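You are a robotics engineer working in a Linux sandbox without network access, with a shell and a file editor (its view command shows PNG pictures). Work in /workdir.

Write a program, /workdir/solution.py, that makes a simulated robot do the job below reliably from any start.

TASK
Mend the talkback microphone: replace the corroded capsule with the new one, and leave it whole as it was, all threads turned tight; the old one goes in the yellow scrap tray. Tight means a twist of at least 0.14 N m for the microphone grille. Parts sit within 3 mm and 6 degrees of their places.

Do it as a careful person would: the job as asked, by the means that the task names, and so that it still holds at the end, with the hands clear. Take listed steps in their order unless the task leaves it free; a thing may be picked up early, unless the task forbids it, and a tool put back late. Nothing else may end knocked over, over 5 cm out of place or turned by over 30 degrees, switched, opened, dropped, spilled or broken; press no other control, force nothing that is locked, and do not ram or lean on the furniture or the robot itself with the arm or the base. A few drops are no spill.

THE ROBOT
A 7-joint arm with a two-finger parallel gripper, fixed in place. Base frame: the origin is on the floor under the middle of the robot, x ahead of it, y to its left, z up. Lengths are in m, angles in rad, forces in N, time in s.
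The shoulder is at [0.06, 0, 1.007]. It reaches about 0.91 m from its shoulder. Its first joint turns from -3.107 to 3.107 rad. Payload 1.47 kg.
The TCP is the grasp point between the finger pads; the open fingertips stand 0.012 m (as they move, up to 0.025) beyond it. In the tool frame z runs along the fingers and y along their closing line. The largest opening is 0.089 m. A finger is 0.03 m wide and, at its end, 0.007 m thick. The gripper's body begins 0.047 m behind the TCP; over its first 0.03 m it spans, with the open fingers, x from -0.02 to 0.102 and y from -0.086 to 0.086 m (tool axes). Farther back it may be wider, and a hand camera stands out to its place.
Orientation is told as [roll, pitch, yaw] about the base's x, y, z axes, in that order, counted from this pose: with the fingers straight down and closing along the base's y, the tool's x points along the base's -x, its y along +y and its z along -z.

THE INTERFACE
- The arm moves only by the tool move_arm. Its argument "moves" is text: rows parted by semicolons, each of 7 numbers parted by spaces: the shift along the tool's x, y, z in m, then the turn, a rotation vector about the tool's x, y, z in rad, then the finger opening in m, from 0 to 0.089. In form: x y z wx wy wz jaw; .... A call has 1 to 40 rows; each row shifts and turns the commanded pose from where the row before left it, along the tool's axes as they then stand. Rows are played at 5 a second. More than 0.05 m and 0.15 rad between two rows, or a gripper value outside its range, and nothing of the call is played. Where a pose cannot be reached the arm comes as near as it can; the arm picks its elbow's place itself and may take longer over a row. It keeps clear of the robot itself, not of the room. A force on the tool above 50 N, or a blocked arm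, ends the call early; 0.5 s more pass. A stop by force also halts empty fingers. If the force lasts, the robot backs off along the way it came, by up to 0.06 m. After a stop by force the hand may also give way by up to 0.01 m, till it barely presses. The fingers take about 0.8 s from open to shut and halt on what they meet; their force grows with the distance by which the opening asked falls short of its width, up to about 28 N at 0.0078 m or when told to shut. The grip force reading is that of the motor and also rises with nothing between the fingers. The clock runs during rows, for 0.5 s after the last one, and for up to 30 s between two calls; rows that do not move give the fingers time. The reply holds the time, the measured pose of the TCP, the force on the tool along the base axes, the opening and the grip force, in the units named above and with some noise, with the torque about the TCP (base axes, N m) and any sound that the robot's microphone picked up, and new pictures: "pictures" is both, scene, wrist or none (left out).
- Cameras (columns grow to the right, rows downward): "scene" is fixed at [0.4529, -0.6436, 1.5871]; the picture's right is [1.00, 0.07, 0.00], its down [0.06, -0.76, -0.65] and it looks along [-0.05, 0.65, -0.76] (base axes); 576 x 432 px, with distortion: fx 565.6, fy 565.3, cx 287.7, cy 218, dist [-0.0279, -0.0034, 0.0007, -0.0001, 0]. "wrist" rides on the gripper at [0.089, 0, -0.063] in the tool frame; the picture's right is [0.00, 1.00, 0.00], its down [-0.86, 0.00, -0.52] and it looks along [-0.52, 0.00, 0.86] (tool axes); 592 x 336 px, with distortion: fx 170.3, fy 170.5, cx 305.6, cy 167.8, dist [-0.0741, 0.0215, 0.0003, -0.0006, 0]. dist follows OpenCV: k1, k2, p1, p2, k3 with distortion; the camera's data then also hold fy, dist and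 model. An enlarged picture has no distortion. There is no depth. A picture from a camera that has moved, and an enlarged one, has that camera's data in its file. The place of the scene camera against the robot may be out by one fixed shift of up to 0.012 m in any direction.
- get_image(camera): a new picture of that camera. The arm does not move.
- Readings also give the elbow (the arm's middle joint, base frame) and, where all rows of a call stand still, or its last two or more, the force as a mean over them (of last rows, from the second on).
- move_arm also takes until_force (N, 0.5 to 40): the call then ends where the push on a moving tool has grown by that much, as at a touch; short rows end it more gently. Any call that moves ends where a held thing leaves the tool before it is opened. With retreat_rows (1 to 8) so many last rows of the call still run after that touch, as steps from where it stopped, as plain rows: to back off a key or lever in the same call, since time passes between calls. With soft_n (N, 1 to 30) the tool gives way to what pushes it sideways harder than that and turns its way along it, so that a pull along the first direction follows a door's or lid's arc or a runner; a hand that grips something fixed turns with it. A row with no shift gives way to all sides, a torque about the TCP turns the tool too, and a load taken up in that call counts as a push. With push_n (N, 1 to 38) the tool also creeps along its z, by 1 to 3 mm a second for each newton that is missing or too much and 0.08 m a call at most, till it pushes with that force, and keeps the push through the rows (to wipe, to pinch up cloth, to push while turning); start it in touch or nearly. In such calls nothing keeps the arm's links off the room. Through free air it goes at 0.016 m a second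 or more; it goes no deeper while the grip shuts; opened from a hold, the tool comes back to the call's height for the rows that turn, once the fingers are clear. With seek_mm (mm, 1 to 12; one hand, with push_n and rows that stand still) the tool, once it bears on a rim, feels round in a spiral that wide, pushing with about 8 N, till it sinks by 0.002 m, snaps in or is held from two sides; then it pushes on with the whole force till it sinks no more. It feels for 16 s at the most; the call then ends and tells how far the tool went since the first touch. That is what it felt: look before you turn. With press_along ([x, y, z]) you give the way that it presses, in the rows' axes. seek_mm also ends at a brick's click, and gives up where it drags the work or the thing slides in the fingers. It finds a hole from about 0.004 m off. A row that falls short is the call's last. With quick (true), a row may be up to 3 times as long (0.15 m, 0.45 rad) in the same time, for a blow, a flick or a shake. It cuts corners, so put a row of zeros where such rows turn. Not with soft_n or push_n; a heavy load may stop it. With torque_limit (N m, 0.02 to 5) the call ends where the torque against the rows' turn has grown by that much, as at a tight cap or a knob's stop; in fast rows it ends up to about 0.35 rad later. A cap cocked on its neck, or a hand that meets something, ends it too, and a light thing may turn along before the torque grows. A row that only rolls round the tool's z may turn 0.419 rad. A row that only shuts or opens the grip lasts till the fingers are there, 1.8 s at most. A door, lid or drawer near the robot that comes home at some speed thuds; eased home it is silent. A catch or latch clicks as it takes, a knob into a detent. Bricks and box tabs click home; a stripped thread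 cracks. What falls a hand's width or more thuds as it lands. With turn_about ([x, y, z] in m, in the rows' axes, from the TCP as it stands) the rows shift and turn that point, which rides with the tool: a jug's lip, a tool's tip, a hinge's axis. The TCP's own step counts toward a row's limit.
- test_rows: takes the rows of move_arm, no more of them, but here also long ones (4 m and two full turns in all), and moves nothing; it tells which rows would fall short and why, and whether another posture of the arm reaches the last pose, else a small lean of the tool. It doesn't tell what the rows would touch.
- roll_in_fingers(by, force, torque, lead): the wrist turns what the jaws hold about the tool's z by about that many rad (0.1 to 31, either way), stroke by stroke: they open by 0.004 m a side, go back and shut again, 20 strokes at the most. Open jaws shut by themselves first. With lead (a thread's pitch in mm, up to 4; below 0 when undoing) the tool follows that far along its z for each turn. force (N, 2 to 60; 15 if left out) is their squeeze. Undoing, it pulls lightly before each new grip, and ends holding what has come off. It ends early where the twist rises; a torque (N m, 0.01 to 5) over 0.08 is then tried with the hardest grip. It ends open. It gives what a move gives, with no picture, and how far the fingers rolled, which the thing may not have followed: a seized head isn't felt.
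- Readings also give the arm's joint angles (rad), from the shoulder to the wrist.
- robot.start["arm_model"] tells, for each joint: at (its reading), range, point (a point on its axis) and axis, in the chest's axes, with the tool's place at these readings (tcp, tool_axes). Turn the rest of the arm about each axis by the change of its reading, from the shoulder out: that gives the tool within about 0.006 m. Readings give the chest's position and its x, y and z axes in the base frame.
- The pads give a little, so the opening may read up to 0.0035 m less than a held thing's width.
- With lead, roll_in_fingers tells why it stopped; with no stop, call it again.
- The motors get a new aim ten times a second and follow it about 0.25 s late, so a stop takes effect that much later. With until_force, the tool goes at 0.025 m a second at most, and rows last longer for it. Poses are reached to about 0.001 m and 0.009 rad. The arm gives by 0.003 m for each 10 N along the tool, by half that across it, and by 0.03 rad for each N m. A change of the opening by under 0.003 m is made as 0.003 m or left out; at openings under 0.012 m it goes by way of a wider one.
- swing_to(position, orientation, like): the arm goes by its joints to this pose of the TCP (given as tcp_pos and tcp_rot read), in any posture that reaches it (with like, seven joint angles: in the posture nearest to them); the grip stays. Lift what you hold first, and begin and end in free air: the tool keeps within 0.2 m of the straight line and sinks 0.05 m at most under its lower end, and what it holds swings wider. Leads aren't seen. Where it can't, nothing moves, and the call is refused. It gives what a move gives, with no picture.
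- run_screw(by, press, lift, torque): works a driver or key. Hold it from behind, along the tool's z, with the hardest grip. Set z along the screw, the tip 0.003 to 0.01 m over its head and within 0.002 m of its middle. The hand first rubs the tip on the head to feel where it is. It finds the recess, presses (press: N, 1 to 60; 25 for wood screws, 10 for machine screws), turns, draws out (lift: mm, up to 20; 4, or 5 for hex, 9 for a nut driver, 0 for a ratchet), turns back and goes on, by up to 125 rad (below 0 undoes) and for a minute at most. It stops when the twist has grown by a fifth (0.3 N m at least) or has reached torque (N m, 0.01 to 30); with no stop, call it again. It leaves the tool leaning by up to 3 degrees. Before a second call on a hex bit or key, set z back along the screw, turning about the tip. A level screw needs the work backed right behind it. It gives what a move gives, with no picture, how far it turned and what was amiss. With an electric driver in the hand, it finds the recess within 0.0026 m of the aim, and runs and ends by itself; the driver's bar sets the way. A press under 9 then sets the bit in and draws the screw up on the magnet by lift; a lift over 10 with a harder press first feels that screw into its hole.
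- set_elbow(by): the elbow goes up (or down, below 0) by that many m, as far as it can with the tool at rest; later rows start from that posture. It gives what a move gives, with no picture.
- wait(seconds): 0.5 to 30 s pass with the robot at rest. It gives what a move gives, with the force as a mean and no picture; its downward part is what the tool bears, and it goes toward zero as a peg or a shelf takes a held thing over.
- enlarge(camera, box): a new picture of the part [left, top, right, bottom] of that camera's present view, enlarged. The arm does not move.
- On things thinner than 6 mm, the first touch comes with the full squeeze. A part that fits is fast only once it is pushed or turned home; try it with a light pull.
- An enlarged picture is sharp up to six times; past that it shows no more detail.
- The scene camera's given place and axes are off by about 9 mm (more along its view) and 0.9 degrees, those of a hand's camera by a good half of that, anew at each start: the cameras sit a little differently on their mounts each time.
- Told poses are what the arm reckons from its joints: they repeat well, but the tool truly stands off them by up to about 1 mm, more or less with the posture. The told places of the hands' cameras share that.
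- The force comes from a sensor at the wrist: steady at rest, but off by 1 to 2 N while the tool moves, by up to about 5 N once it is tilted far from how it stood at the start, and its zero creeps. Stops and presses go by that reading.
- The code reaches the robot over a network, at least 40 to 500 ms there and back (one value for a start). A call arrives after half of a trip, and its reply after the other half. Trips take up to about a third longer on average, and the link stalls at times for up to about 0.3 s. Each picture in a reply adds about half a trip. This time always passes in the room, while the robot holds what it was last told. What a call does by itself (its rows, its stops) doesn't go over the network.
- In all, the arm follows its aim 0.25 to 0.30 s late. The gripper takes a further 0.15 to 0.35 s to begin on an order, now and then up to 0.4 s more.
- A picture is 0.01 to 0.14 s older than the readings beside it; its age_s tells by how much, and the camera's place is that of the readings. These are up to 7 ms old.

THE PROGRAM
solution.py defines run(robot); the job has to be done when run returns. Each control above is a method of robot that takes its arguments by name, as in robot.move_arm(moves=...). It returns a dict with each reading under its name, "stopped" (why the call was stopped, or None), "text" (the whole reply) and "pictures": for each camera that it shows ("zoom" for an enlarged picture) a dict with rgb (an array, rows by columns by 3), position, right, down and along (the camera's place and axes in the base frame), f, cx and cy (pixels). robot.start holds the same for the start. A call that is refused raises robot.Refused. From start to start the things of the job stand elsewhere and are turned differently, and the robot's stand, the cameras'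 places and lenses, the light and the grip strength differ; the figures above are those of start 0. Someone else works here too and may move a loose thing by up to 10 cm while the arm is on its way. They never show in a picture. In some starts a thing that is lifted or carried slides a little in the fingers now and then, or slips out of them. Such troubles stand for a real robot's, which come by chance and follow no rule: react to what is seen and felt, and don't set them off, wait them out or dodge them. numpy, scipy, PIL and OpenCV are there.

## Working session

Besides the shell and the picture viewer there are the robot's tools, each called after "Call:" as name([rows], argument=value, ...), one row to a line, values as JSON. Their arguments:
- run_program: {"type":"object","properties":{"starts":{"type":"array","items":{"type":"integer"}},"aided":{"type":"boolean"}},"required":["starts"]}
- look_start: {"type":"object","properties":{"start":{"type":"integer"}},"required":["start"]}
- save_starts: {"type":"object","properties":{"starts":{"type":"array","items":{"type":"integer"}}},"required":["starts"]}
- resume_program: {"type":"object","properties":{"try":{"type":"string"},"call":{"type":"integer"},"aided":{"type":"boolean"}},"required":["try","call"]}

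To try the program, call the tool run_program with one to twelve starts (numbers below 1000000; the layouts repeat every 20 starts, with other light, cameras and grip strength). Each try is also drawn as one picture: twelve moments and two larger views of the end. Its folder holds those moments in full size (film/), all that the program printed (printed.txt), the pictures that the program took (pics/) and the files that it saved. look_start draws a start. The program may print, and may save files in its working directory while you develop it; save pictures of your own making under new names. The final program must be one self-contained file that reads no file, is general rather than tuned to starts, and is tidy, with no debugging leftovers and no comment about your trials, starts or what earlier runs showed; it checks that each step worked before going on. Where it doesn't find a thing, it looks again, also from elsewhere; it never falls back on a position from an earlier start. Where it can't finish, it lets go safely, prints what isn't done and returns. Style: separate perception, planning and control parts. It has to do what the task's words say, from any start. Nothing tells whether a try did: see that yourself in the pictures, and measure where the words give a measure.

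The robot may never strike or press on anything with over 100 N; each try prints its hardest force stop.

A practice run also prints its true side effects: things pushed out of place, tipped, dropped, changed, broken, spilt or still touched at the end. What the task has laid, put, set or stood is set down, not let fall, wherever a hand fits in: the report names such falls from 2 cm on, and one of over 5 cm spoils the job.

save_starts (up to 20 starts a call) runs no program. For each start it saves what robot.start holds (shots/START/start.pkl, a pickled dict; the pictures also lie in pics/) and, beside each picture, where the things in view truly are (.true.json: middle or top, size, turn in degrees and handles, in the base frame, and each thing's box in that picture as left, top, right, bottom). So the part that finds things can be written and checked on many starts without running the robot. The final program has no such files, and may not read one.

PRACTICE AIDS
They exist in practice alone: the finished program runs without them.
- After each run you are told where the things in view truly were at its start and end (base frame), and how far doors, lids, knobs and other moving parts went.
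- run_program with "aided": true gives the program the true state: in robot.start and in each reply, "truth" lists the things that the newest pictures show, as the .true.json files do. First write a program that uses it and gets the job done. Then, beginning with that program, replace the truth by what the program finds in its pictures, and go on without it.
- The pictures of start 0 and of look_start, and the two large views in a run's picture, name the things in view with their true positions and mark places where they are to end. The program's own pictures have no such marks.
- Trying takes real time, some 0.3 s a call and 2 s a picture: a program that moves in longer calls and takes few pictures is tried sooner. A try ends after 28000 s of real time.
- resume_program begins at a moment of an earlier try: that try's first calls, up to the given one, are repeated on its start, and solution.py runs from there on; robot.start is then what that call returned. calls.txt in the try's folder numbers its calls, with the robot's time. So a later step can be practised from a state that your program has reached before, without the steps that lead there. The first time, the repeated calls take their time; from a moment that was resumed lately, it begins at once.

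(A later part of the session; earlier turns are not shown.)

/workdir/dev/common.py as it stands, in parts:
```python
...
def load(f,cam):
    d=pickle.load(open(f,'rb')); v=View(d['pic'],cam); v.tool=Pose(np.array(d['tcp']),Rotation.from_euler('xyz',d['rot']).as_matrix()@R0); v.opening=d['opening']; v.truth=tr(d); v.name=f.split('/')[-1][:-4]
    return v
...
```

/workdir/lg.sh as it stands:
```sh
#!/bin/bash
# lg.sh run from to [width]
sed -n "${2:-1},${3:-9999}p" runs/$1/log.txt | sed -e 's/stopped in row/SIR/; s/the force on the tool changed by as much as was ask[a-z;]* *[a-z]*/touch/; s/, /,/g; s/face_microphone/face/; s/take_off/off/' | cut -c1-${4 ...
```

```bash
cd /workdir && ./lg.sh 019_start221 276 300 200; echo; ./lg.sh 019_start221 386 428 200
```

```text
#179 t343 clear_hand.set_jaw p[0.5619,-0.3389,1.071] r[0.0,0.0,1.83] F[-0.5,0.0,-0.1] Tz0.00 o0.0119 g0.0 j0.66  
#180 t345 mount.fetch.pick.set_jaw p[0.5619,-0.3389,1.0709] r[0.0,0.0,1.83] F[-0.5,-0.1,-0.2] Tz0.00 o0.0611 g0.0 j0.66  
#181 t350 find.visit.travel.follow p[0.4325,-0.3308,1.0704] r[0.0,0.0,-1.77] F[-0.8,0.4,-0.5] Tz0.00 o0.0611 g0.1 j-2.11  
#182 find.visit.inspect.close_up [271,94,336,163] 
    recognise inspect liner 0.94 [ 0.4314 -0.3316  0.8704] lean 0.00 yaw 0.00
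#183 mount.fetch.pick.wide  
    sweep take_stock grille n1 0.92 [ 0.3665 -0.4102  0.8513]
    plan ('liner',array([ 0.4314,-0.3316, 0.8775]),array([0.31,0.  ]),'gap 0.040')
#184 t358 fetch.pick.travel.follow p[0.4327,-0.3312,1.071] r[0.0,0.0,0.31] F[-0.7,-0.4,-0.1] Tz0.01 o0.0611 g0.0 j2.09  
#185 t361 fetch.pick.travel.follow p[0.4316,-0.3311,0.9355] r[0.0,0.0,0.31] F[-0.4,0.1,0.1] Tz0.00 o0.0611 g0.1 j2.08  
#186 pick.confirm.inspect.close_up [259,127,348,225] 
    recognise inspect liner 0.98 [ 0.4325 -0.3316  0.8704] lean 0.00 yaw 0.00
#187 t365 mount.fetch.pick.lower p[0.4325,-0.3315,0.877] r[0.0,0.0,0.31] F[-0.4,-0.2,0.1] Tz0.00 o0.0611 g0.0 j2.06  
#188 pick.confirm.inspect.close_up [239,157,368,305] 
    recognise inspect liner 0.91 [ 0.4329 -0.3315  0.8704] lean 0.00 yaw 0.00
#189 t368 fetch.pick.close_on.set_jaw p[0.4325,-0.3316,0.8774] r[0.0,0.0,0.31] F[-0.5,-0.2,0.2] Tz0.00 o0.0353 g0.9 j2.06 ['SIR 2: the held thing left the tool; the commanded pose is ']  |foam [0.432,
Setback: the part slipped out of the fingers.
#190 t369 clear_hand.set_jaw p[0.4325,-0.3316,0.8774] r[0.0,0.0,0.31] F[-0.5,-0.2,-0.0] Tz-0.01 o0.0469 g0.1 j2.06  
#191 t372 clear_hand.rise.follow p[0.4323,-0.332,1.0714] r[0.0,0.0,0.31] F[-0.6,-0.1,-0.1] Tz-0.01 o0.0469 g0.1 j2.09  
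#192 t373 mount.feel_crown.set_jaw p[0.4323,-0.3321,1.0715] r[0.0,0.0,0.31] F[-0.6,-0.2,0.0] Tz0.00 o0.0601 g0.0 j2.09  
#193 t375 face.hover.travel.follow p[0.562,-0.34,1.0721] r[0.0,0.0,0.45] F[0.0,-0.2,0.4] Tz-0.01 o0.0601 g0.1 j2.05  
#194 mount.feel_crown.face.close_up [267,122,341,211] 
    align face h175 m0.23 n148 [ 0.5609 -0.3402  0.8512] lean 0.00
    align face h164 m0.46 n164 [ 0.5612 -0.3404  0.8512] lean 0.00
    align face h156 m0.78 n313 [ 0.5612 -0.3404  0.8512] lean 0.00

#247 t482 clear_hand.set_jaw p[0.5617,-0.3394,1.0715] r[0.0,-0.0,2.51] F[-1.0,-0.0,-0.4] Tz-0.01 o0.0119 g0.0 j0.07  
#248 t484 mount.fetch.pick.set_jaw p[0.5617,-0.3394,1.0715] r[0.0,-0.0,2.51] F[-1.0,-0.0,-0.4] Tz-0.01 o0.0789 g0.1 j0.07  
#249 t488 find.visit.travel.follow p[0.3665,-0.4097,1.0719] r[-0.0,0.0,-1.67] F[-0.7,0.2,-0.1] Tz-0.01 o0.0789 g0.1 j-2.39  
#250 find.visit.inspect.close_up [266,89,343,170] 
    recognise inspect grille 0.88 [ 0.3657 -0.4113  0.8798] lean 0.00 yaw 0.00
#251 mount.fetch.pick.wide  
    plan ('grille',array([ 0.3657,-0.4113, 0.8748]),array([2.21,0.  ]),'gap 0.099')
#252 t493 fetch.pick.travel.follow p[0.3649,-0.4121,1.072] r[-0.0,0.0,2.2] F[-0.5,0.2,-0.2] Tz-0.01 o0.0789 g0.0 j0.00  
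#253 t496 fetch.pick.travel.follow p[0.366,-0.4112,0.9522] r[-0.0,0.0,2.22] F[-0.6,0.2,0.0] Tz0.00 o0.0789 g0.0 j0.01  
#254 pick.confirm.inspect.close_up [254,115,354,226] 
    recognise inspect grille 0.86 [ 0.3669 -0.4123  0.8798] lean 0.00 yaw 0.00
#255 t501 mount.fetch.pick.lower p[0.367,-0.412,0.8738] r[0.0,0.0,2.21] F[-0.6,0.3,0.1] Tz-0.01 o0.0789 g0.0 j0.03  
#256 pick.confirm.inspect.close_up [218,134,388,335] 
    recognise inspect grille 0.41 [ 0.356  -0.3971  0.8798] lean 0.00 yaw 0.00
Setback: the grille is not where it was.
#257 t505 clear_hand.rise.follow p[0.3661,-0.412,1.0722] r[0.01,0.0,2.21] F[-1.0,0.6,0.2] Tz-0.01 o0.0789 g0.0 j0.01  
#258 t506 mount.feel_crown.set_jaw p[0.3669,-0.4125,1.0724] r[0.01,0.0,2.21] F[-0.7,0.3,-0.1] Tz-0.01 o0.0601 g0.0 j0.01  
#259 t509 face.hover.travel.follow p[0.5615,-0.3411,1.0719] r[-0.0,-0.0,2.53] F[-0.6,0.2,0.2] Tz0.00 o0.0601 g0.0 j0.08  
#260 mount.feel_crown.face.close_up [267,122,341,212] 
    align face h175 m0.27 n153 [ 0.562  -0.3402  0.8512] lean 0.00
    align face h164 m0.82 n166 [ 0.5614 -0.3398  0.8512] lean 0.00
    align face h156 m0.24 n312 [ 0.5619 -0.3401  0.8512] lean 0.00
    align face h156 m0.24 n310 [ 0.5619 -0.3401  0.8512] lean 0.00
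    align face h132 m0.49 n150 [ 0.5618 -0.3401  0.8512] lean 0.00
#261 t511 feel_crown.g.touch_top.set_jaw p[0.5613,-0.3404,1.0718] r[-0.0,-0.0,2.53] F[-0.6,-0.1,-0.2] Tz-0.01 o0.0000 g22.5 j0.08  
#262 t514 feel_crown.g.touch_top.lower p[0.5622,-0.3396,1.0381] r[0.0,0.0,2.53] F[-0.6,-0.1,-0.1] Tz0.00 o0.0000 g22.4 j0.08 ['SIR 11: touch'] 
#263 t515 feel_crown.g.touch_top.lower p[0.5623,-0.3394,1.038] r[0.0,0.0,2.53] F[-0.5,0.4,0.0] Tz-0.01 o0.0000 g22.5 j0.08 ['SIR 2: touch'] 
    touch_top 1.0135 over bench 0.1623
#264 t516 mount.feel_crown.rise.follow p[0.5622,-0.3393,1.0718] r[0.0,0.0,2.53] F[-0.5,0.0,-0.3] Tz-0.01 o0.0000 g22.5 j0.08  
#265 t518 mount.fetch.pick.set_jaw p[0.5622,-0.3393,1.0719] r[0.0,0.0,2.53] F[-0.6,-0.2,-0.2] Tz-0.01 o0.0785 g0.0 j0.08  
#266 t522 find.visit.travel.follow p[0.3672,-0.4131,1.0712] r[-0.0,0.0,-1.67] F[-0.7,0.8,0.3] Tz0.00 o0.0785 g0.1 j-2.37  
#267 find.visit.inspect.close_up [266,89,343,170] 
    recognise inspect grille 0.89 [ 0.3654 -0.4113  0.8798] lean 0.00 yaw 0.00
#268 mount.fetch.pick.wide  
    plan ('grille',array([ 0.3654,-0.4113, 0.8748]),array([2.21,0.  ]),'gap 0.099')
#269 t527 fetch.pick.travel.follow p[0.3653,-0.4112,1.0712] r[-0.0,0.0,2.2] F[-0.7,0.0,-0.3] Tz-0.01 o0.0785 g0.0 j0.01  
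#270 t530 fetch.pick.travel.follow p[0.3658,-0.4114,0.9521] r[0.0,-0.0,2.22] F[-0.1,0.2,-0.1] Tz0.00 o0.0785 g0.0 j0.01  
#271 pick.confirm.inspect.close_up [254,115,354,226] 
    recognise inspect grille 0.87 [ 0.3669 -0.412   0.8798] lean 0.00 yaw 0.00
#272 t535 mount.fetch.pick.lower p[0.3665,-0.4113,0.8742] r[-0.0,-0.0,2.21] F[-0.8,0.5,0.1] Tz0.00 o0.0785 g0.0 j0.02  
#273 pick.confirm.inspect.close_up [218,134,388,335] 
    recognise inspect grille 0.41 [ 0.3561 -0.3971  0.8798] lean 0.00 yaw 0.00
Setback: the grille is not where it was.
```

```bash
cd /workdir && ./lg.sh 019_start220 196 410 190 | grep -v "align face"
```

```text
#133 g.offer.face.close_up [263,114,340,204]  |new [0.452,-0.224,1.057] y88 t1
#134 t289 plug_in.g.offer.lower p[0.4503,-0.2236,1.0121] r[0.0,0.0,2.62] F[-0.1,-0.2,-0.8] Tz0.00 o0.0248 g27.7 j0.01   |new [0.45,-0.224,1.0] y88 t1
#135 t290 g.offer.settle.follow p[0.4501,-0.2236,1.0122] r[0.0,-0.01,2.62] F[-0.3,-0.1,-0.8] Tz0.01 o0.0248 g28.0 j0.01   |new [0.45,-0.224,1.0] y88 t0
#136 t291 g.offer.settle.follow p[0.4503,-0.2237,1.0128] r[-0.0,0.0,2.62] F[-0.1,-0.4,-1.0] Tz0.01 o0.0248 g28.1 j0.00   |new [0.45,-0.224,1.001] y88 t0
#137 t293 plug_in.g.offer.lower p[0.4501,-0.2234,1.0085] r[0.0,0.0,2.62] F[-0.1,-0.4,-1.0] Tz0.00 o0.0248 g27.9 j0.01 ['SIR 3: touch']  |new [0.45,-0.224,0.996] y88 t1
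#138 t294 plug_in.g.offer.lower p[0.45,-0.2235,1.0086] r[0.0,0.0,2.62] F[-0.2,-0.1,-0.6] Tz0.00 o0.0248 g27.5 j0.01 ['SIR 2: touch'] 
    offer new capsule left 0.0063 grip [0.0001 0.0001 0.0283]
#139 t297 mount.plug_in.press p[0.4499,-0.2233,1.0036] r[-0.0,0.0,2.62] F[-1.6,1.8,6.0] Tz0.01 o0.0248 g28.0 j0.00 ['the tool went since the first touch: [-0.0003,0.0001,-0.0049]','SIR 8: it
#140 t299 mount.plug_in.press p[0.4501,-0.2232,1.0035] r[-0.0,0.01,2.62] F[-2.3,0.9,10.2] Tz0.00 o0.0248 g28.2 j-0.00   |new [0.45,-0.224,0.991] y88 t1
#141 t302 mount.let_go.set_jaw p[0.4501,-0.2232,1.0037] r[-0.0,0.01,2.62] F[0.0,-0.2,-0.4] Tz0.00 o0.0396 g0.0 j-0.00   |new [0.45,-0.224,0.991] y89 t0
#142 t304 mount.let_go.rise.follow p[0.4496,-0.2223,1.0607] r[-0.0,-0.0,2.62] F[0.1,-0.5,-0.6] Tz0.00 o0.0396 g0.0 j0.00  
#143 t305 mount.let_go.rise.follow p[0.4501,-0.2235,1.0695] r[0.0,0.0,2.62] F[0.1,-0.2,-0.9] Tz0.00 o0.0396 g0.1 j0.00  
#144 t306 mount.feel_crown.set_jaw p[0.45,-0.2234,1.0694] r[0.0,0.0,2.62] F[-0.1,-0.1,-0.9] Tz0.01 o0.0596 g0.1 j0.00  
#145 t308 face.hover.travel.follow p[0.4512,-0.223,1.068] r[0.0,0.0,2.62] F[-0.1,-0.3,-0.5] Tz0.00 o0.0596 g0.0 j0.01  
#146 mount.feel_crown.face.close_up [263,114,341,205] 
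#147 t310 feel_crown.g.touch_top.set_jaw p[0.4511,-0.2231,1.0682] r[0.0,0.0,2.62] F[-0.2,-0.2,-0.7] Tz0.00 o0.0000 g19.0 j0.01  
#148 t314 feel_crown.g.touch_top.lower p[0.4503,-0.2243,1.0304] r[-0.0,-0.0,2.62] F[-0.1,-0.3,0.4] Tz0.01 o0.0000 g22.3 j0.00 ['SIR 13: touch'] 
#149 t315 feel_crown.g.touch_top.lower p[0.4503,-0.2243,1.0304] r[-0.0,-0.0,2.62] F[-0.2,-0.4,0.1] Tz0.01 o0.0000 g21.9 j0.00 ['SIR 2: touch'] 
    touch_top 1.0059 over bench 0.1570
#150 t316 mount.feel_crown.rise.follow p[0.4499,-0.2241,1.069] r[-0.0,0.0,2.62] F[0.0,-0.3,-0.8] Tz-0.01 o0.0000 g19.0 j0.01  
Done: set the new capsule on its peg.
#151 t318 clear_hand.set_jaw p[0.45,-0.2241,1.0693] r[-0.0,-0.0,2.62] F[-0.1,-0.3,-0.6] Tz-0.01 o0.0118 g0.0 j0.01  
#152 t320 face.hover.travel.follow p[0.4518,-0.2233,1.0687] r[0.0,0.0,-2.86] F[-0.2,-0.3,-0.3] Tz-0.01 o0.0118 g0.1 j-0.79  
#153 press_home.face.close_up [263,115,340,205] 
#154 t322 press_home.g.touch_top.set_jaw p[0.4518,-0.2234,1.0686] r[0.0,0.0,-2.86] F[-0.0,-0.3,-0.5] Tz0.00 o0.0000 g22.2 j-0.79  
#155 t326 press_home.g.touch_top.lower p[0.45,-0.2243,1.0304] r[0.0,0.0,-2.86] F[0.2,-0.1,0.2] Tz0.00 o0.0000 g22.0 j-0.79 ['SIR 12: touch'] 
#156 t327 press_home.g.touch_top.lower p[0.45,-0.2243,1.0304] r[0.0,0.0,-2.86] F[0.1,-0.1,0.2] Tz0.00 o0.0000 g22.1 j-0.79 ['SIR 2: touch'] 
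    touch_top 1.0059 over bench 0.1570
#157 t329 press_home.press p[0.4497,-0.2243,1.0298] r[0.01,0.01,-2.86] F[-2.9,0.9,16.2] Tz0.00 o0.0000 g22.3 j-0.79   |new [0.45,-0.224,0.991] y89 t1
#158 t332 press_home.press p[0.4498,-0.225,1.0291] r[0.02,0.02,-2.86] F[-2.0,-0.2,24.6] Tz0.00 o0.0000 g21.7 j-0.79   |new [0.451,-0.224,0.991] y89 t3
#159 t334 press_home.press p[0.4494,-0.2239,1.0288] r[0.02,0.01,-2.86] F[-1.7,1.0,31.0] Tz-0.01 o0.0000 g21.9 j-0.78 ['heard: snap']  |new [0.45,-0.224,0.99] y89 t0
#160 t336 press_home.rise.follow p[0.4465,-0.2221,1.0457] r[-0.0,-0.02,-2.86] F[-0.2,-0.3,-0.6] Tz-0.01 o0.0000 g23.0 j-0.78   |new [0.45,-0.223,0.99] y89 t0
#161 t337 press_home.rise.follow p[0.4487,-0.224,1.0686] r[0.01,0.01,-2.86] F[-0.5,-0.1,-0.7] Tz-0.01 o0.0000 g22.8 j-0.79  
#162 t339 press_home.seize.set_jaw p[0.449,-0.2238,1.0689] r[0.01,0.01,-2.86] F[-0.3,-0.3,-0.7] Tz-0.01 o0.0437 g0.1 j-0.79  
#163 t340 face.hover.travel.follow p[0.4513,-0.224,1.0689] r[0.0,0.0,-2.86] F[-0.1,-0.1,-0.8] Tz-0.01 o0.0437 g0.1 j-0.79  
#164 press_home.seize.face.close_up [262,114,339,204] 
#165 t345 press_home.seize.lower p[0.4505,-0.224,1.0016] r[0.0,0.0,-2.86] F[0.0,-0.2,-0.4] Tz0.00 o0.0437 g0.1 j-0.79  
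#166 t347 press_home.seize.close_on.set_jaw p[0.4501,-0.223,1.0018] r[-0.0,0.0,-2.86] F[-1.3,1.0,-0.4] Tz0.02 o0.0248 g28.0 j-0.80  
#167 t348 press_home.grip_across.set_jaw p[0.4501,-0.223,1.0018] r[-0.0,0.01,-2.86] F[-0.4,-0.4,-0.8] Tz0.00 o0.0355 g0.0 j-0.80  
#168 t350 press_home.grip_across.roll p[0.4497,-0.2231,1.0018] r[-0.0,0.0,1.85] F[0.3,-0.5,-0.7] Tz-0.01 o0.0355 g0.1 j0.78  
#169 t352 press_home.grip_across.close_on.set_jaw p[0.4501,-0.2228,1.0018] r[-0.0,0.0,1.85] F[1.3,-0.1,-0.5] Tz-0.01 o0.0248 g28.3 j0.78  
#170 t353 press_home.follows_pull.nudge p[0.4502,-0.2228,1.0018] r[-0.0,0.0,1.85] F[1.4,-0.6,-4.6] Tz0.00 o0.0248 g28.2 j0.78  
#171 t355 press_home.follows_pull.nudge p[0.4502,-0.2228,1.0018] r[-0.0,0.0,1.85] F[-0.6,0.2,-0.5] Tz-0.01 o0.0248 g27.9 j0.78  
#172 t357 press_home.let_go.set_jaw p[0.4501,-0.2228,1.0018] r[-0.0,0.0,1.85] F[0.0,-0.3,-0.6] Tz-0.01 o0.0400 g0.1 j0.78  
#173 t358 press_home.let_go.rise.follow p[0.4498,-0.2231,1.0692] r[-0.0,0.0,1.85] F[0.0,-0.3,-0.9] Tz-0.02 o0.0400 g0.1 j0.78  
#174 t360 press_home.feel_crown.set_jaw p[0.4496,-0.2232,1.0689] r[-0.0,0.0,1.85] F[-0.2,-0.2,-0.7] Tz-0.02 o0.0599 g0.1 j0.78  
#175 t361 face.hover.travel.follow p[0.4519,-0.2242,1.0689] r[0.01,-0.0,1.84] F[-0.3,-0.3,-0.6] Tz-0.01 o0.0599 g0.0 j0.79  
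#176 press_home.feel_crown.face.close_up [262,114,339,204] 
#177 t364 feel_crown.g.touch_top.set_jaw p[0.4519,-0.2243,1.069] r[0.0,-0.0,1.84] F[-0.2,-0.3,-0.5] Tz-0.01 o0.0000 g20.7 j0.79  
#178 t368 feel_crown.g.touch_top.lower p[0.4497,-0.2225,1.029] r[-0.0,0.0,1.84] F[0.0,-0.5,0.3] Tz0.00 o0.0000 g22.4 j0.79 ['SIR 13: touch'] 
#179 t369 feel_crown.g.touch_top.lower p[0.4496,-0.2224,1.029] r[-0.0,0.0,1.84] F[-0.5,-0.2,0.3] Tz0.00 o0.0000 g21.6 j0.79 ['SIR 2: touch'] 
    touch_top 1.0045 over bench 0.1556
#180 t370 press_home.feel_crown.rise.follow p[0.4496,-0.2224,1.0691] r[-0.0,0.0,1.84] F[-0.3,-0.1,-0.6] Tz-0.01 o0.0000 g20.3 j0.79  
Done: press the new capsule home.
#181 t372 clear_hand.set_jaw p[0.4497,-0.2224,1.0692] r[-0.0,0.0,1.84] F[-0.4,-0.2,-0.6] Tz-0.01 o0.0118 g0.1 j0.79  
#182 t374 mount.fetch.pick.set_jaw p[0.4497,-0.2224,1.0692] r[-0.0,0.0,1.84] F[-0.4,-0.2,-0.7] Tz-0.02 o0.0603 g0.1 j0.79  
#183 t378 find.visit.travel.follow p[0.4518,-0.3639,1.0692] r[0.0,0.0,-0.0] F[0.1,-0.1,-0.2] Tz-0.01 o0.0603 g0.0 j2.36  
#184 find.visit.inspect.close_up [269,87,335,157] 
    recognise inspect liner 0.97 [ 0.4521 -0.3636  0.8682] lean 0.00 yaw 0.00
#185 mount.fetch.pick.wide  
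    sweep take_stock grille n1 0.94 [ 0.3531 -0.3183  0.849 ]
    plan ('liner',array([ 0.4521,-0.3636, 0.8752]),array([2.39,0.  ]),'gap 0.042')
#186 t383 fetch.pick.travel.follow p[0.4526,-0.3635,1.0693] r[0.0,0.0,2.39] F[0.1,-0.4,-0.3] Tz0.00 o0.0603 g0.1 j-0.01  
#187 t387 fetch.pick.travel.follow p[0.4517,-0.3634,0.9326] r[0.0,0.0,2.39] F[-0.1,-0.2,-0.4] Tz-0.01 o0.0603 g0.1 j-0.02  
#188 pick.confirm.inspect.close_up [254,116,347,219] 
    recognise inspect liner 0.99 [ 0.4518 -0.3636  0.8682] lean 0.00 yaw 0.00
#189 t391 mount.fetch.pick.lower p[0.4515,-0.3633,0.8759] r[-0.0,-0.0,2.4] F[-0.1,-0.6,-0.5] Tz-0.01 o0.0603 g0.0 j-0.02  
#190 pick.confirm.inspect.close_up [230,141,368,297] 
    recognise inspect liner 0.95 [ 0.4518 -0.3636  0.8682] lean 0.00 yaw 0.00
#191 t393 fetch.pick.close_on.set_jaw p[0.4514,-0.3633,0.8761] r[-0.0,-0.0,2.4] F[-0.1,-0.4,-0.3] Tz-0.01 o0.0352 g1.6 j-0.02   |foam [0.451,-0.363,0.869] y-118 t0
#192 t395 fetch.pick.grip_across.set_jaw p[0.4514,-0.3633,0.876] r[-0.0,-0.0,2.4] F[-0.1,-0.4,-0.3] Tz0.00 o0.0485 g0.0 j-0.02  
#193 t397 fetch.pick.grip_across.roll p[0.4519,-0.3628,0.876] r[0.0,-0.01,0.82] F[0.1,-0.2,-0.7] Tz0.00 o0.0485 g0.0 j1.49  
#194 t398 pick.grip_across.close_on.set_jaw p[0.4518,-0.3629,0.876] r[0.0,-0.01,0.83] F[0.1,-0.5,-0.4] Tz-0.01 o0.0355 g0.7 j1.48   |foam [0.451,-0.364,0.869] y-118 t0
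#195 t401 pick.hold.rise.follow p[0.4519,-0.363,1.0691] r[0.0,-0.0,0.83] F[0.1,-0.3,-0.8] Tz-0.01 o0.0355 g1.5 j1.52   |foam [0.452,-0.364,1.062] y-118 t0
#196 t405 face.hover.travel.follow p[0.4515,-0.2242,1.0696] r[0.0,0.0,2.62] F[-0.3,-0.4,-0.3] Tz-0.01 o0.0355 g0.8 j0.01   |foam [0.452,-0.225,1.062] y-15 t0
#197 g.offer.face.close_up [262,114,339,205] 
#198 t408 slip_on.g.offer.lower p[0.4499,-0.2226,1.0355] r[0.0,0.0,2.62] F[-0.2,-0.5,-0.9] Tz0.00 o0.0355 g0.9 j0.01   |foam [0.45,-0.223,1.028] y-15 t0
#199 t410 g.offer.settle.follow p[0.4498,-0.2226,1.0358] r[0.0,0.0,2.62] F[-0.1,-0.2,-0.5] Tz0.00 o0.0355 g1.0 j0.01   |foam [0.45,-0.223,1.029] y-15 t0
#200 t413 slip_on.g.offer.lower p[0.4501,-0.2225,1.0004] r[0.0,0.0,2.62] F[-0.3,-0.3,-0.7] Tz0.00 o0.0355 g0.8 j0.01 ['SIR 10: touch']  |foam [0.451,-0.223,0.994] y-15 t0
#201 t414 slip_on.g.offer.lower p[0.4494,-0.2222,0.9999] r[0.0,0.0,2.62] F[-0.1,-0.5,-0.5] Tz0.00 o0.0355 g1.4 j0.01 ['SIR 1: touch']  |foam [0.45,-0.223,0.994] y-15 t0
    offer liner left -0.0009 grip [ 0.0007 -0.      0.0271]
#202 t416 mount.let_go.set_jaw p[0.4495,-0.2222,0.9999] r[0.0,0.0,2.62] F[-0.3,-0.2,-0.5] Tz-0.01 o0.0529 g0.1 j0.01  
#203 t417 mount.let_go.rise.follow p[0.4497,-0.222,1.0689] r[0.0,0.0,2.62] F[0.1,-0.1,-0.8] Tz-0.01 o0.0525 g0.1 j0.02  
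#204 t419 mount.feel_crown.set_jaw p[0.4497,-0.2222,1.0693] r[0.0,0.0,2.62] F[0.2,-0.2,-0.8] Tz-0.01 o0.0596 g0.1 j0.02  
#205 t420 face.hover.travel.follow p[0.451,-0.2244,1.0688] r[0.0,0.0,2.61] F[0.0,-0.4,-0.7] Tz-0.01 o0.0596 g0.1 j0.02  
#206 mount.feel_crown.face.close_up [261,114,339,205] 
#207 t423 feel_crown.g.touch_top.set_jaw p[0.4511,-0.2242,1.0691] r[0.0,0.0,2.61] F[0.0,-0.5,-0.6] Tz-0.01 o0.0000 g23.0 j0.02  
#208 t426 feel_crown.g.touch_top.lower p[0.4507,-0.2232,1.0369] r[0.0,0.0,2.61] F[-0.5,-0.3,0.1] Tz0.00 o0.0000 g22.0 j0.03 ['SIR 11: touch'] 
#209 t427 feel_crown.g.touch_top.lower p[0.4506,-0.2231,1.0369] r[0.0,0.0,2.61] F[-0.3,-0.4,-0.3] Tz0.00 o0.0000 g22.5 j0.03 ['SIR 2: touch'] 
    touch_top 1.0124 over bench 0.1635
#210 t428 mount.feel_crown.rise.follow p[0.4502,-0.2227,1.0699] r[0.0,0.0,2.61] F[0.0,-0.2,-0.5] Tz-0.01 o0.0000 g22.4 j0.03  
Done: put the liner back.
#211 t430 clear_hand.set_jaw p[0.4502,-0.2228,1.0698] r[0.0,0.0,2.61] F[0.0,0.0,-0.7] Tz-0.02 o0.0118 g0.0 j0.03  
#212 t432 mount.fetch.pick.set_jaw p[0.4503,-0.2228,1.0698] r[0.0,0.0,2.61] F[0.0,0.0,-0.7] Tz-0.02 o0.0784 g0.0 j0.03  
#213 t437 find.visit.travel.follow p[0.3513,-0.3184,1.0696] r[0.0,0.0,-0.09] F[-0.2,-0.3,-0.4] Tz0.00 o0.0784 g0.1 j2.42  
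#214 find.visit.inspect.close_up [263,82,341,164] 
    recognise inspect grille 0.87 [ 0.3535 -0.3188  0.8775] lean 0.00 yaw 0.00
#215 mount.fetch.pick.wide  
    plan ('grille',array([ 0.3535,-0.3188, 0.8725]),array([-3.07, 0.  ]),'gap 0.040')
#216 t444 fetch.pick.travel.follow p[0.3541,-0.3195,1.0695] r[0.0,-0.0,-3.07] F[-0.1,-0.1,-0.5] Tz-0.01 o0.0784 g0.0 j-0.84  
#217 t447 fetch.pick.travel.follow p[0.3533,-0.3186,0.9494] r[-0.0,0.0,-3.07] F[0.1,-0.2,-0.5] Tz0.00 o0.0784 g0.0 j-0.86  
#218 pick.confirm.inspect.close_up [249,105,354,219] 
    recognise inspect grille 0.90 [ 0.3541 -0.3189  0.8775] lean 0.00 yaw 0.00
#219 t453 mount.fetch.pick.lower p[0.3548,-0.319,0.8745] r[-0.0,0.0,-3.07] F[-0.1,-0.2,-0.4] Tz-0.01 o0.0784 g0.1 j-0.91  
#220 pick.confirm.inspect.close_up [207,128,386,335] 
    recognise inspect grille 0.70 [ 0.3532 -0.3193  0.8775] lean 0.00 yaw 0.00
#221 t456 fetch.pick.close_on.set_jaw p[0.3549,-0.3191,0.8747] r[0.0,-0.0,-3.07] F[-0.2,-0.4,-0.4] Tz0.00 o0.0536 g28.2 j-0.90   |gri [0.352,-0.32,0.878] y-139 t0
#222 t457 fetch.pick.grip_across.set_jaw p[0.3549,-0.3191,0.8747] r[0.0,-0.0,-3.07] F[0.0,-0.6,-0.5] Tz-0.01 o0.0662 g0.1 j-0.90  
#223 t459 fetch.pick.grip_across.roll p[0.3551,-0.3188,0.8745] r[0.0,0.0,1.64] F[0.0,-0.2,-0.9] Tz-0.02 o0.0662 g0.1 j0.68  
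#224 t461 pick.grip_across.close_on.set_jaw p[0.3551,-0.3188,0.8748] r[0.0,0.0,1.65] F[-0.1,-0.2,-0.5] Tz-0.01 o0.0536 g28.1 j0.67   |gri [0.355,-0.319,0.878] y-138 t0
#225 t464 pick.hold.rise.follow p[0.3538,-0.3185,1.0683] r[0.0,0.0,1.65] F[0.4,-0.4,-1.4] Tz-0.01 o0.0536 g27.8 j0.73   |gri [0.354,-0.319,1.072] y-138 t0
#226 t470 face.hover.travel.follow p[0.4507,-0.2239,1.0687] r[0.0,-0.0,-1.21] F[0.0,0.0,-0.7] Tz-0.01 o0.0536 g27.7 j-2.40   |gri [0.451,-0.224,1.072] y59 t0
#227 g.offer.face.close_up [263,113,340,204] 
#228 t473 screw_on.g.offer.lower p[0.4506,-0.2235,1.0419] r[0.0,0.0,-1.22] F[0.1,-0.3,-1.1] Tz0.00 o0.0536 g27.5 j-2.41   |gri [0.451,-0.224,1.046] y58 t0
#229 t474 g.offer.settle.follow p[0.4508,-0.2226,1.0422] r[-0.0,0.0,-1.21] F[-0.1,-0.2,-1.1] Tz-0.02 o0.0536 g27.7 j-2.41   |gri [0.451,-0.223,1.046] y59 t1
#230 t475 g.offer.settle.follow p[0.4491,-0.2233,1.0424] r[0.0,-0.0,-1.22] F[0.0,0.2,-1.2] Tz-0.01 o0.0536 g28.0 j-2.40   |gri [0.449,-0.224,1.046] y58 t0
#231 t476 g.offer.settle.follow p[0.4502,-0.2233,1.0416] r[-0.0,0.0,-1.22] F[0.0,-0.6,-1.1] Tz-0.01 o0.0536 g27.7 j-2.40   |gri [0.45,-0.224,1.045] y58 t1
#232 t480 screw_on.g.offer.lower p[0.4502,-0.2229,0.9971] r[0.0,0.0,-1.22] F[-0.1,-0.4,-0.2] Tz-0.03 o0.0536 g27.3 j-2.41 ['SIR 12: touch']  |gri [0.45,-0.223,1.001] y59 t0
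#233 t481 screw_on.g.offer.lower p[0.4502,-0.2229,0.9971] r[0.0,0.0,-1.21] F[0.0,-0.7,-0.2] Tz0.01 o0.0536 g27.9 j-2.41 ['SIR 2: touch'] 
    offer grille left 0.0043 grip [ 0.0002 -0.0001  0.0259]
#234 t489 mount.screw_on.roll p[0.4501,-0.2231,0.996] r[0.0,-0.0,0.01] F[-0.3,-0.9,2.9] Tz0.02 o0.0536 g27.5 j2.63   |gri [0.45,-0.224,1.0] y129 t0
#235 t491 mount.screw_on.regrip.set_jaw p[0.4496,-0.2223,0.9936] r[0.0,-0.0,0.01] F[-0.1,-0.4,0.5] Tz-0.01 o0.0684 g0.0 j2.63   |gri [0.45,-0.223,1.0] y129 t0
#236 t495 mount.screw_on.regrip.roll p[0.4496,-0.2226,0.9934] r[0.0,0.01,-0.99] F[0.0,0.2,-0.2] Tz-0.02 o0.0684 g0.0 j-2.64  
#237 t496 mount.screw_on.regrip.follow p[0.4496,-0.2225,0.9955] r[0.0,-0.0,-0.99] F[-0.3,-0.1,-0.4] Tz-0.01 o0.0684 g0.0 j-2.63  
#238 t498 screw_on.regrip.close_on.set_jaw p[0.45,-0.223,0.9956] r[0.0,-0.0,-0.99] F[0.3,-0.4,-0.1] Tz-0.02 o0.0540 g28.2 j-2.63  
#239 t507 mount.screw_on.roll p[0.45,-0.223,0.9945] r[0.0,-0.0,0.0] F[-1.5,0.2,4.7] Tz0.01 o0.0540 g28.1 j2.63   |gri [0.45,-0.223,0.998] y-174 t0
#240 t509 mount.screw_on.regrip.set_jaw p[0.45,-0.2229,0.9945] r[0.0,-0.0,0.0] F[0.1,-0.6,-0.4] Tz-0.02 o0.0684 g0.0 j2.63  
#241 t513 mount.screw_on.regrip.roll p[0.4502,-0.2229,0.992] r[0.0,0.0,-0.99] F[-0.1,0.1,-0.2] Tz-0.01 o0.0684 g0.1 j-2.64  
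#242 t514 mount.screw_on.regrip.follow p[0.4499,-0.2227,0.9952] r[0.0,-0.0,-1.0] F[0.0,0.2,-0.7] Tz-0.01 o0.0684 g0.1 j-2.63  
#243 t516 screw_on.regrip.close_on.set_jaw p[0.4504,-0.2234,0.9956] r[0.0,-0.0,-1.0] F[1.6,0.4,0.0] Tz0.00 o0.0540 g28.1 j-2.63  
#244 t524 mount.screw_on.roll p[0.4502,-0.2232,0.9944] r[0.0,-0.0,-0.0] F[0.6,-1.3,2.7] Tz0.02 o0.0540 g28.4 j2.63   |gri [0.45,-0.223,0.997] y-117 t0
#245 t526 mount.screw_on.regrip.set_jaw p[0.4499,-0.2225,0.9918] r[0.0,-0.0,0.0] F[0.1,-0.4,0.5] Tz-0.01 o0.0688 g0.2 j2.63  
#246 t530 mount.screw_on.regrip.roll p[0.4498,-0.2227,0.9918] r[0.0,0.01,-1.0] F[-0.2,-0.2,-0.6] Tz-0.02 o0.0688 g0.1 j-2.64  
#247 t531 mount.screw_on.regrip.follow p[0.4509,-0.2224,0.996] r[0.0,-0.0,-1.0] F[0.4,-0.1,-0.9] Tz-0.02 o0.0688 g0.1 j-2.63  
#248 t533 screw_on.regrip.close_on.set_jaw p[0.4497,-0.2225,0.996] r[0.0,-0.0,-1.0] F[0.1,0.2,-0.2] Tz-0.02 o0.0544 g28.0 j-2.63  
#249 t539 mount.screw_on.roll p[0.4507,-0.2235,0.9951] r[0.0,0.0,2.37] F[0.7,0.0,-0.5] Tz-0.11 o0.0544 g27.7 j0.27 ['SIR 23: the torque grew by the amount asked; the commanded ']  |gri [0.45
#250 t541 mount.let_go.set_jaw p[0.4507,-0.2235,0.9951] r[0.0,0.0,2.37] F[0.1,-0.2,-0.6] Tz-0.01 o0.0699 g0.1 j0.27  
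#251 t542 mount.let_go.rise.follow p[0.4505,-0.2235,1.0695] r[0.0,0.0,2.37] F[0.0,-0.1,-0.6] Tz-0.01 o0.0699 g0.2 j0.28  
#252 t544 mount.feel_crown.set_jaw p[0.4504,-0.2236,1.0694] r[0.0,0.0,2.37] F[-0.2,-0.0,-0.5] Tz-0.01 o0.0599 g0.1 j0.28  
#253 t545 face.hover.travel.follow p[0.4515,-0.2234,1.069] r[0.0,0.0,2.35] F[-0.3,-0.1,-0.6] Tz-0.01 o0.0599 g0.0 j0.29  
#254 mount.feel_crown.face.close_up [263,114,340,204] 
#255 t548 feel_crown.g.touch_top.set_jaw p[0.4514,-0.2234,1.0691] r[0.0,0.0,2.35] F[-0.3,-0.1,-0.5] Tz-0.01 o0.0000 g18.4 j0.29  
#256 t550 feel_crown.g.touch_top.lower p[0.4494,-0.2227,1.0489] r[-0.0,-0.0,2.35] F[-0.5,0.0,-0.2] Tz-0.02 o0.0000 g18.1 j0.29 ['SIR 7: touch'] 
#257 t551 feel_crown.g.touch_top.lower p[0.4496,-0.2227,1.0489] r[-0.0,-0.0,2.35] F[-0.3,-0.2,0.1] Tz-0.02 o0.0000 g18.2 j0.29 ['SIR 2: touch'] 
    touch_top 1.0244 over bench 0.1755
#258 t552 mount.feel_crown.rise.follow p[0.4496,-0.2228,1.0686] r[-0.0,-0.0,2.35] F[0.0,0.1,-0.2] Tz-0.02 o0.0000 g18.2 j0.29  
Done: screw the grille on.
#259 t554 clear_hand.set_jaw p[0.4497,-0.2229,1.0687] r[-0.0,0.0,2.35] F[-0.2,0.1,-0.2] Tz-0.02 o0.0118 g0.0 j0.29  
#260 t556 tighten.seize.set_jaw p[0.4497,-0.2229,1.0687] r[-0.0,0.0,2.35] F[-0.2,0.0,-0.2] Tz-0.02 o0.0740 g0.1 j0.29  
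#261 t562 face.hover.travel.follow p[0.4512,-0.224,1.0692] r[0.0,0.0,-1.01] F[0.1,-0.4,-0.3] Tz-0.02 o0.0740 g0.0 j-2.62  
#262 tighten.seize.face.close_up [262,114,340,205] 
#263 t567 tighten.seize.lower p[0.4503,-0.223,0.9908] r[-0.0,-0.0,-1.01] F[-0.2,0.2,-0.3] Tz-0.01 o0.0740 g0.1 j-2.61  
#264 t569 tighten.seize.close_on.set_jaw p[0.45,-0.2231,0.9912] r[0.0,-0.01,-1.01] F[-0.5,-0.6,0.0] Tz-0.02 o0.0525 g26.2 j-2.61  
#265 t570 tighten.nudge p[0.45,-0.2231,0.9912] r[0.0,-0.01,-1.13] F[-0.4,-0.8,-0.1] Tz0.17 o0.0525 g25.9 j-2.50   |gri [0.45,-0.223,0.996] y70 t0
#266 t572 tighten.nudge p[0.45,-0.2231,0.9912] r[0.0,-0.01,-1.18] F[-0.4,-0.6,-0.2] Tz0.16 o0.0525 g26.3 j-2.45   |gri [0.45,-0.223,0.996] y67 t0
#267 t574 tighten.nudge p[0.45,-0.2231,0.9912] r[0.0,-0.01,-1.23] F[-0.2,-0.6,-0.4] Tz0.21 o0.0525 g25.9 j-2.40   |gri [0.45,-0.223,0.996] y64 t0
The grille is tight at 0.22 N m.
#268 t576 tighten.let_go.set_jaw p[0.45,-0.2231,0.9912] r[0.0,-0.01,-1.24] F[-0.1,-0.3,-0.4] Tz-0.03 o0.0703 g0.1 j-2.39  
#269 t578 tighten.let_go.rise.follow p[0.4502,-0.223,1.0687] r[0.0,-0.01,-1.24] F[-0.3,0.0,-0.7] Tz-0.03 o0.0703 g0.1 j-2.38  
Done: turn the grille tight.
#270 t579 withdraw.set_jaw p[0.4502,-0.2234,1.0695] r[0.0,-0.01,-1.24] F[-0.1,-0.2,-0.2] Tz-0.02 o0.0888 g0.1 j-2.38  
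#271 t581 withdraw.rise.follow p[0.4503,-0.2239,1.1286] r[0.0,-0.01,-1.24] F[0.0,0.1,-0.7] Tz-0.02 o0.0888 g0.0 j-2.40  
The microphone is mended.
```

```bash
cd /workdir && ./lg.sh 019_start221 319 323 200; ./lg.sh 019_start222 292 296 200;  ./lg.sh 019_start231 302 313 200; ./lg.sh 019_start231 342 348 200;  ./lg.sh 019_start231 373 377 200; ./lg.sh 019_start236 284 288 200; grep -h "left the tool" runs/019_start221/calls.txt | head -2
```

```text
#206 t408 mount.fetch.pick.lower p[0.433,-0.3333,0.8786] r[-0.0,0.0,0.32] F[-0.4,0.0,0.1] Tz-0.01 o0.0611 g0.1 j2.08  
#207 pick.confirm.inspect.close_up [240,155,368,302] 
    recognise inspect liner 0.91 [ 0.4329 -0.3329  0.8704] lean 0.00 yaw 0.00
#208 t410 fetch.pick.close_on.set_jaw p[0.4331,-0.3335,0.8787] r[-0.0,0.0,0.32] F[-0.4,0.1,0.3] Tz0.00 o0.0353 g0.0 j2.08 ['SIR 2: the held thing left the tool; the commanded pose is ']  |foam [0.433,
Setback: the part slipped out of the fingers.
#191 t351 mount.fetch.pick.lower p[0.5189,-0.1865,0.8766] r[0.0,-0.0,-2.33] F[-0.1,0.5,0.4] Tz0.01 o0.0605 g0.1 j-1.22  
#192 pick.confirm.inspect.close_up [241,148,363,286] 
    recognise inspect liner 0.92 [ 0.5191 -0.1861  0.8686] lean 0.00 yaw 0.00
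#193 t353 fetch.pick.close_on.set_jaw p[0.5189,-0.1868,0.876] r[-0.0,0.0,-2.33] F[-0.3,0.4,0.8] Tz0.02 o0.0351 g0.1 j-1.23 ['SIR 2: the held thing left the tool; the commanded pose is ']  |foam [0.519
Setback: the part slipped out of the fingers.
#201 t380 clear_hand.set_jaw p[0.4833,-0.2109,1.0701] r[0.0,0.0,1.91] F[0.0,-0.3,0.2] Tz0.00 o0.0120 g0.1 j0.78  
#202 t382 mount.fetch.pick.set_jaw p[0.4833,-0.2109,1.07] r[0.0,0.0,1.91] F[0.0,-0.3,0.2] Tz0.00 o0.0604 g0.1 j0.78  
#203 t384 find.visit.travel.follow p[0.5792,-0.3107,1.07] r[0.0,0.0,0.8] F[-0.2,-0.2,0.3] Tz-0.01 o0.0604 g0.2 j1.68  
#204 find.visit.inspect.close_up [270,92,334,160] 
    recognise inspect liner 0.98 [ 0.577  -0.3102  0.8688] lean 0.00 yaw 0.00
#205 mount.fetch.pick.wide  
    plan ('liner',array([ 0.577 ,-0.3102, 0.8759]),array([2.3,0. ]),'gap 0.039')
#206 t388 fetch.pick.travel.follow p[0.5768,-0.3096,1.0695] r[-0.0,0.0,2.3] F[-0.3,-0.5,0.0] Tz0.00 o0.0604 g0.0 j0.24  
#207 t391 fetch.pick.travel.follow p[0.5768,-0.3104,0.9341] r[0.0,-0.0,2.3] F[-0.1,-0.4,0.4] Tz0.00 o0.0604 g0.0 j0.22   |foam [0.614,-0.349,0.869] y-137 t0
#208 pick.confirm.inspect.close_up [258,123,343,218] 
    recognise inspect liner 0.01 [ 0.5703 -0.2942  0.868 ] lean 1.57 yaw -1.05
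Setback: the liner is not where it was.
#227 pick.confirm.inspect.close_up [258,124,343,220] 
    recognise inspect liner 0.95 [ 0.6142 -0.3478  0.8688] lean 0.00 yaw 0.00
#228 t434 mount.fetch.pick.lower p[0.6139,-0.348,0.8749] r[0.0,-0.0,1.08] F[-0.2,-0.4,0.4] Tz0.01 o0.0604 g0.0 j1.37  
#229 pick.confirm.inspect.close_up [237,151,361,293] 
    recognise inspect liner 0.87 [ 0.6144 -0.3471  0.8688] lean 0.00 yaw 0.00
#230 t437 fetch.pick.close_on.set_jaw p[0.6141,-0.3483,0.8751] r[0.0,-0.0,1.08] F[-0.2,-0.5,0.8] Tz0.01 o0.0348 g0.4 j1.37 ['SIR 2: the held thing left the tool; the commanded pose is ']  |foam [0.614
Setback: the part slipped out of the fingers.
#246 t469 mount.fetch.pick.lower p[0.5988,-0.339,0.875] r[0.0,-0.0,-1.91] F[0.2,-0.5,0.2] Tz0.01 o0.0604 g0.1 j-1.74  
#247 pick.confirm.inspect.close_up [237,151,360,292] 
    recognise inspect liner 0.80 [ 0.5985 -0.3396  0.8688] lean 0.00 yaw 0.00
#248 t472 fetch.pick.close_on.set_jaw p[0.5988,-0.3389,0.8752] r[0.0,-0.0,-1.91] F[-0.2,-0.4,0.6] Tz0.01 o0.0356 g0.3 j-1.74 ['SIR 2: the held thing left the tool; the commanded pose is ']  |foam [0.5
Setback: the part slipped out of the fingers.
#186 t368 mount.fetch.pick.lower p[0.624,-0.0888,0.8748] r[-0.0,0.0,2.98] F[-0.2,0.1,-0.5] Tz0.01 o0.0604 g0.1 j-0.02  
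#187 pick.confirm.inspect.close_up [245,155,368,297] 
    recognise inspect liner 0.90 [ 0.6231 -0.089   0.8682] lean 0.00 yaw 0.00
#188 t370 fetch.pick.close_on.set_jaw p[0.6243,-0.0892,0.8758] r[-0.0,0.0,2.98] F[-0.2,0.2,-0.4] Tz0.01 o0.0350 g0.7 j-0.02 ['SIR 2: the held thing left the tool; the commanded pose is ']  |foam [0.62
Setback: the part slipped out of the fingers.
```

```bash
cd /workdir && cat dev/common.py | head -60; python - <<'EOF'
import pickle, cv2, numpy as np
ims=[]
for f in ['runs/019_start221/256_inspect.pkl','runs/019_start220/220_inspect.pkl','runs/019_start221/188_inspect.pkl']:
    d=pickle.load(open(f,'rb')); im=d['pic']['rgb']; ims.append(cv2.resize(im,(int(im.shape[1]*400/im.shape[0]),400)))
cv2.imwrite('/tmp/a.png',np.hstack(ims)[...,::-1])
EOF
```

```text
import sys,glob,pickle,json,os
D=os.path.dirname(os.path.abspath(__file__))
for f in sorted(glob.glob(D+'/p[0-9]_*.py')): exec(compile(open(f).read(),f,'exec'))
np.set_printoptions(precision=4,suppress=True,linewidth=170)
KEYS={'talkback microphone':'mic','microphone grille':'gri','foam liner':'foam','new capsule':'new','corroded capsule':'old','yellow scrap tray':'tray'}
R0=np.diag([-1.,1.,-1.])
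def tr(d): return {KEYS[x['name']]:np.array(x.get('centre',x.get('top'))) for x in d['truth'] if x['name'] in KEYS}
def load(f,cam):
    d=pickle.load(open(f,'rb')); v=View(d['pic'],cam); v.tool=Pose(np.array(d['tcp']),Rotation.from_euler('xyz',d['rot']).as_matrix()@R0); v.opening=d['opening']; v.truth=tr(d); v.name=f.split('/')[-1][:-4]
    return v
def woodref(views,m):
    a=np.arange(60)*2*np.pi/60
    P=np.concatenate([np.stack([m[0]+r*np.cos(a),m[1]+r*np.sin(a),np.full(60,0.85)],1) for r in (0.075,0.09,0.105)])
    return np.median(np.concatenate([sample(v.rgb,v.project(P))[v.shows(v.project(P))] for v in views]),0)
def draw(v,items,k=1,crop=None,mask=True):
    im=v.rgb[:,:,::-1].astype(np.uint8).copy()
    if mask:
        cs,_=cv2.findContours(v.hidden,cv2.RETR_LIST,cv2.CHAIN_APPROX_NONE); cv2.drawContours(im,cs,-1,(255,0,255),1)
    im=cv2.resize(im,None,fx=k,fy=k,interpolation=cv2.INTER_CUBIC)
    for s,p in items:
        e=outline(s,p,v)
        for q in (e.pixels+0.5)*k-0.5: cv2.circle(im,tuple((q*16).round().astype(int)),14,(0,255,0),-1,cv2.LINE_AA,4)
    if crop: im=im[crop[1]*k:crop[3]*k,crop[0]*k:crop[2]*k]
    return im
def sheet(ims,cols,out):
    h=max(i.shape[0] for i in ims); w=max(i.shape[1] for i in ims); rows=(len(ims)+cols-1)//cols
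    S=np.zeros((rows*h,cols*w,3),np.uint8)
    for k,im in enumerate(ims): S[k//cols*h:k//cols*h+im.shape[0],k%cols*w:k%cols*w+im.shape[1]]=im
    cv2.imwrite(out,S)
def calib(run):
    cam=Camera()
    sv=[load(f,cam) for f in sorted(glob.glob(run+'/*survey.pkl'))]; zs=[load(f,cam) for f in sorted(glob.glob(run+'/*_mic.pkl'))]
    m=sv[0].truth['mic']; cam.wood=woodref(sv,m)
    f=align(WHOLE,upright(at_height(m,0.85)),zs,[0.01,0.01,0,0,0,0],reach=0.008,mount_slack=[0.005]*3+[0.01]*3)
    for v in zs+sv: v.hide_fingers(v.tool,v.opening)
    return cam,f,sv,zs
def hull(solid,pose): return pose.place(solid.corners[:,::6])
```

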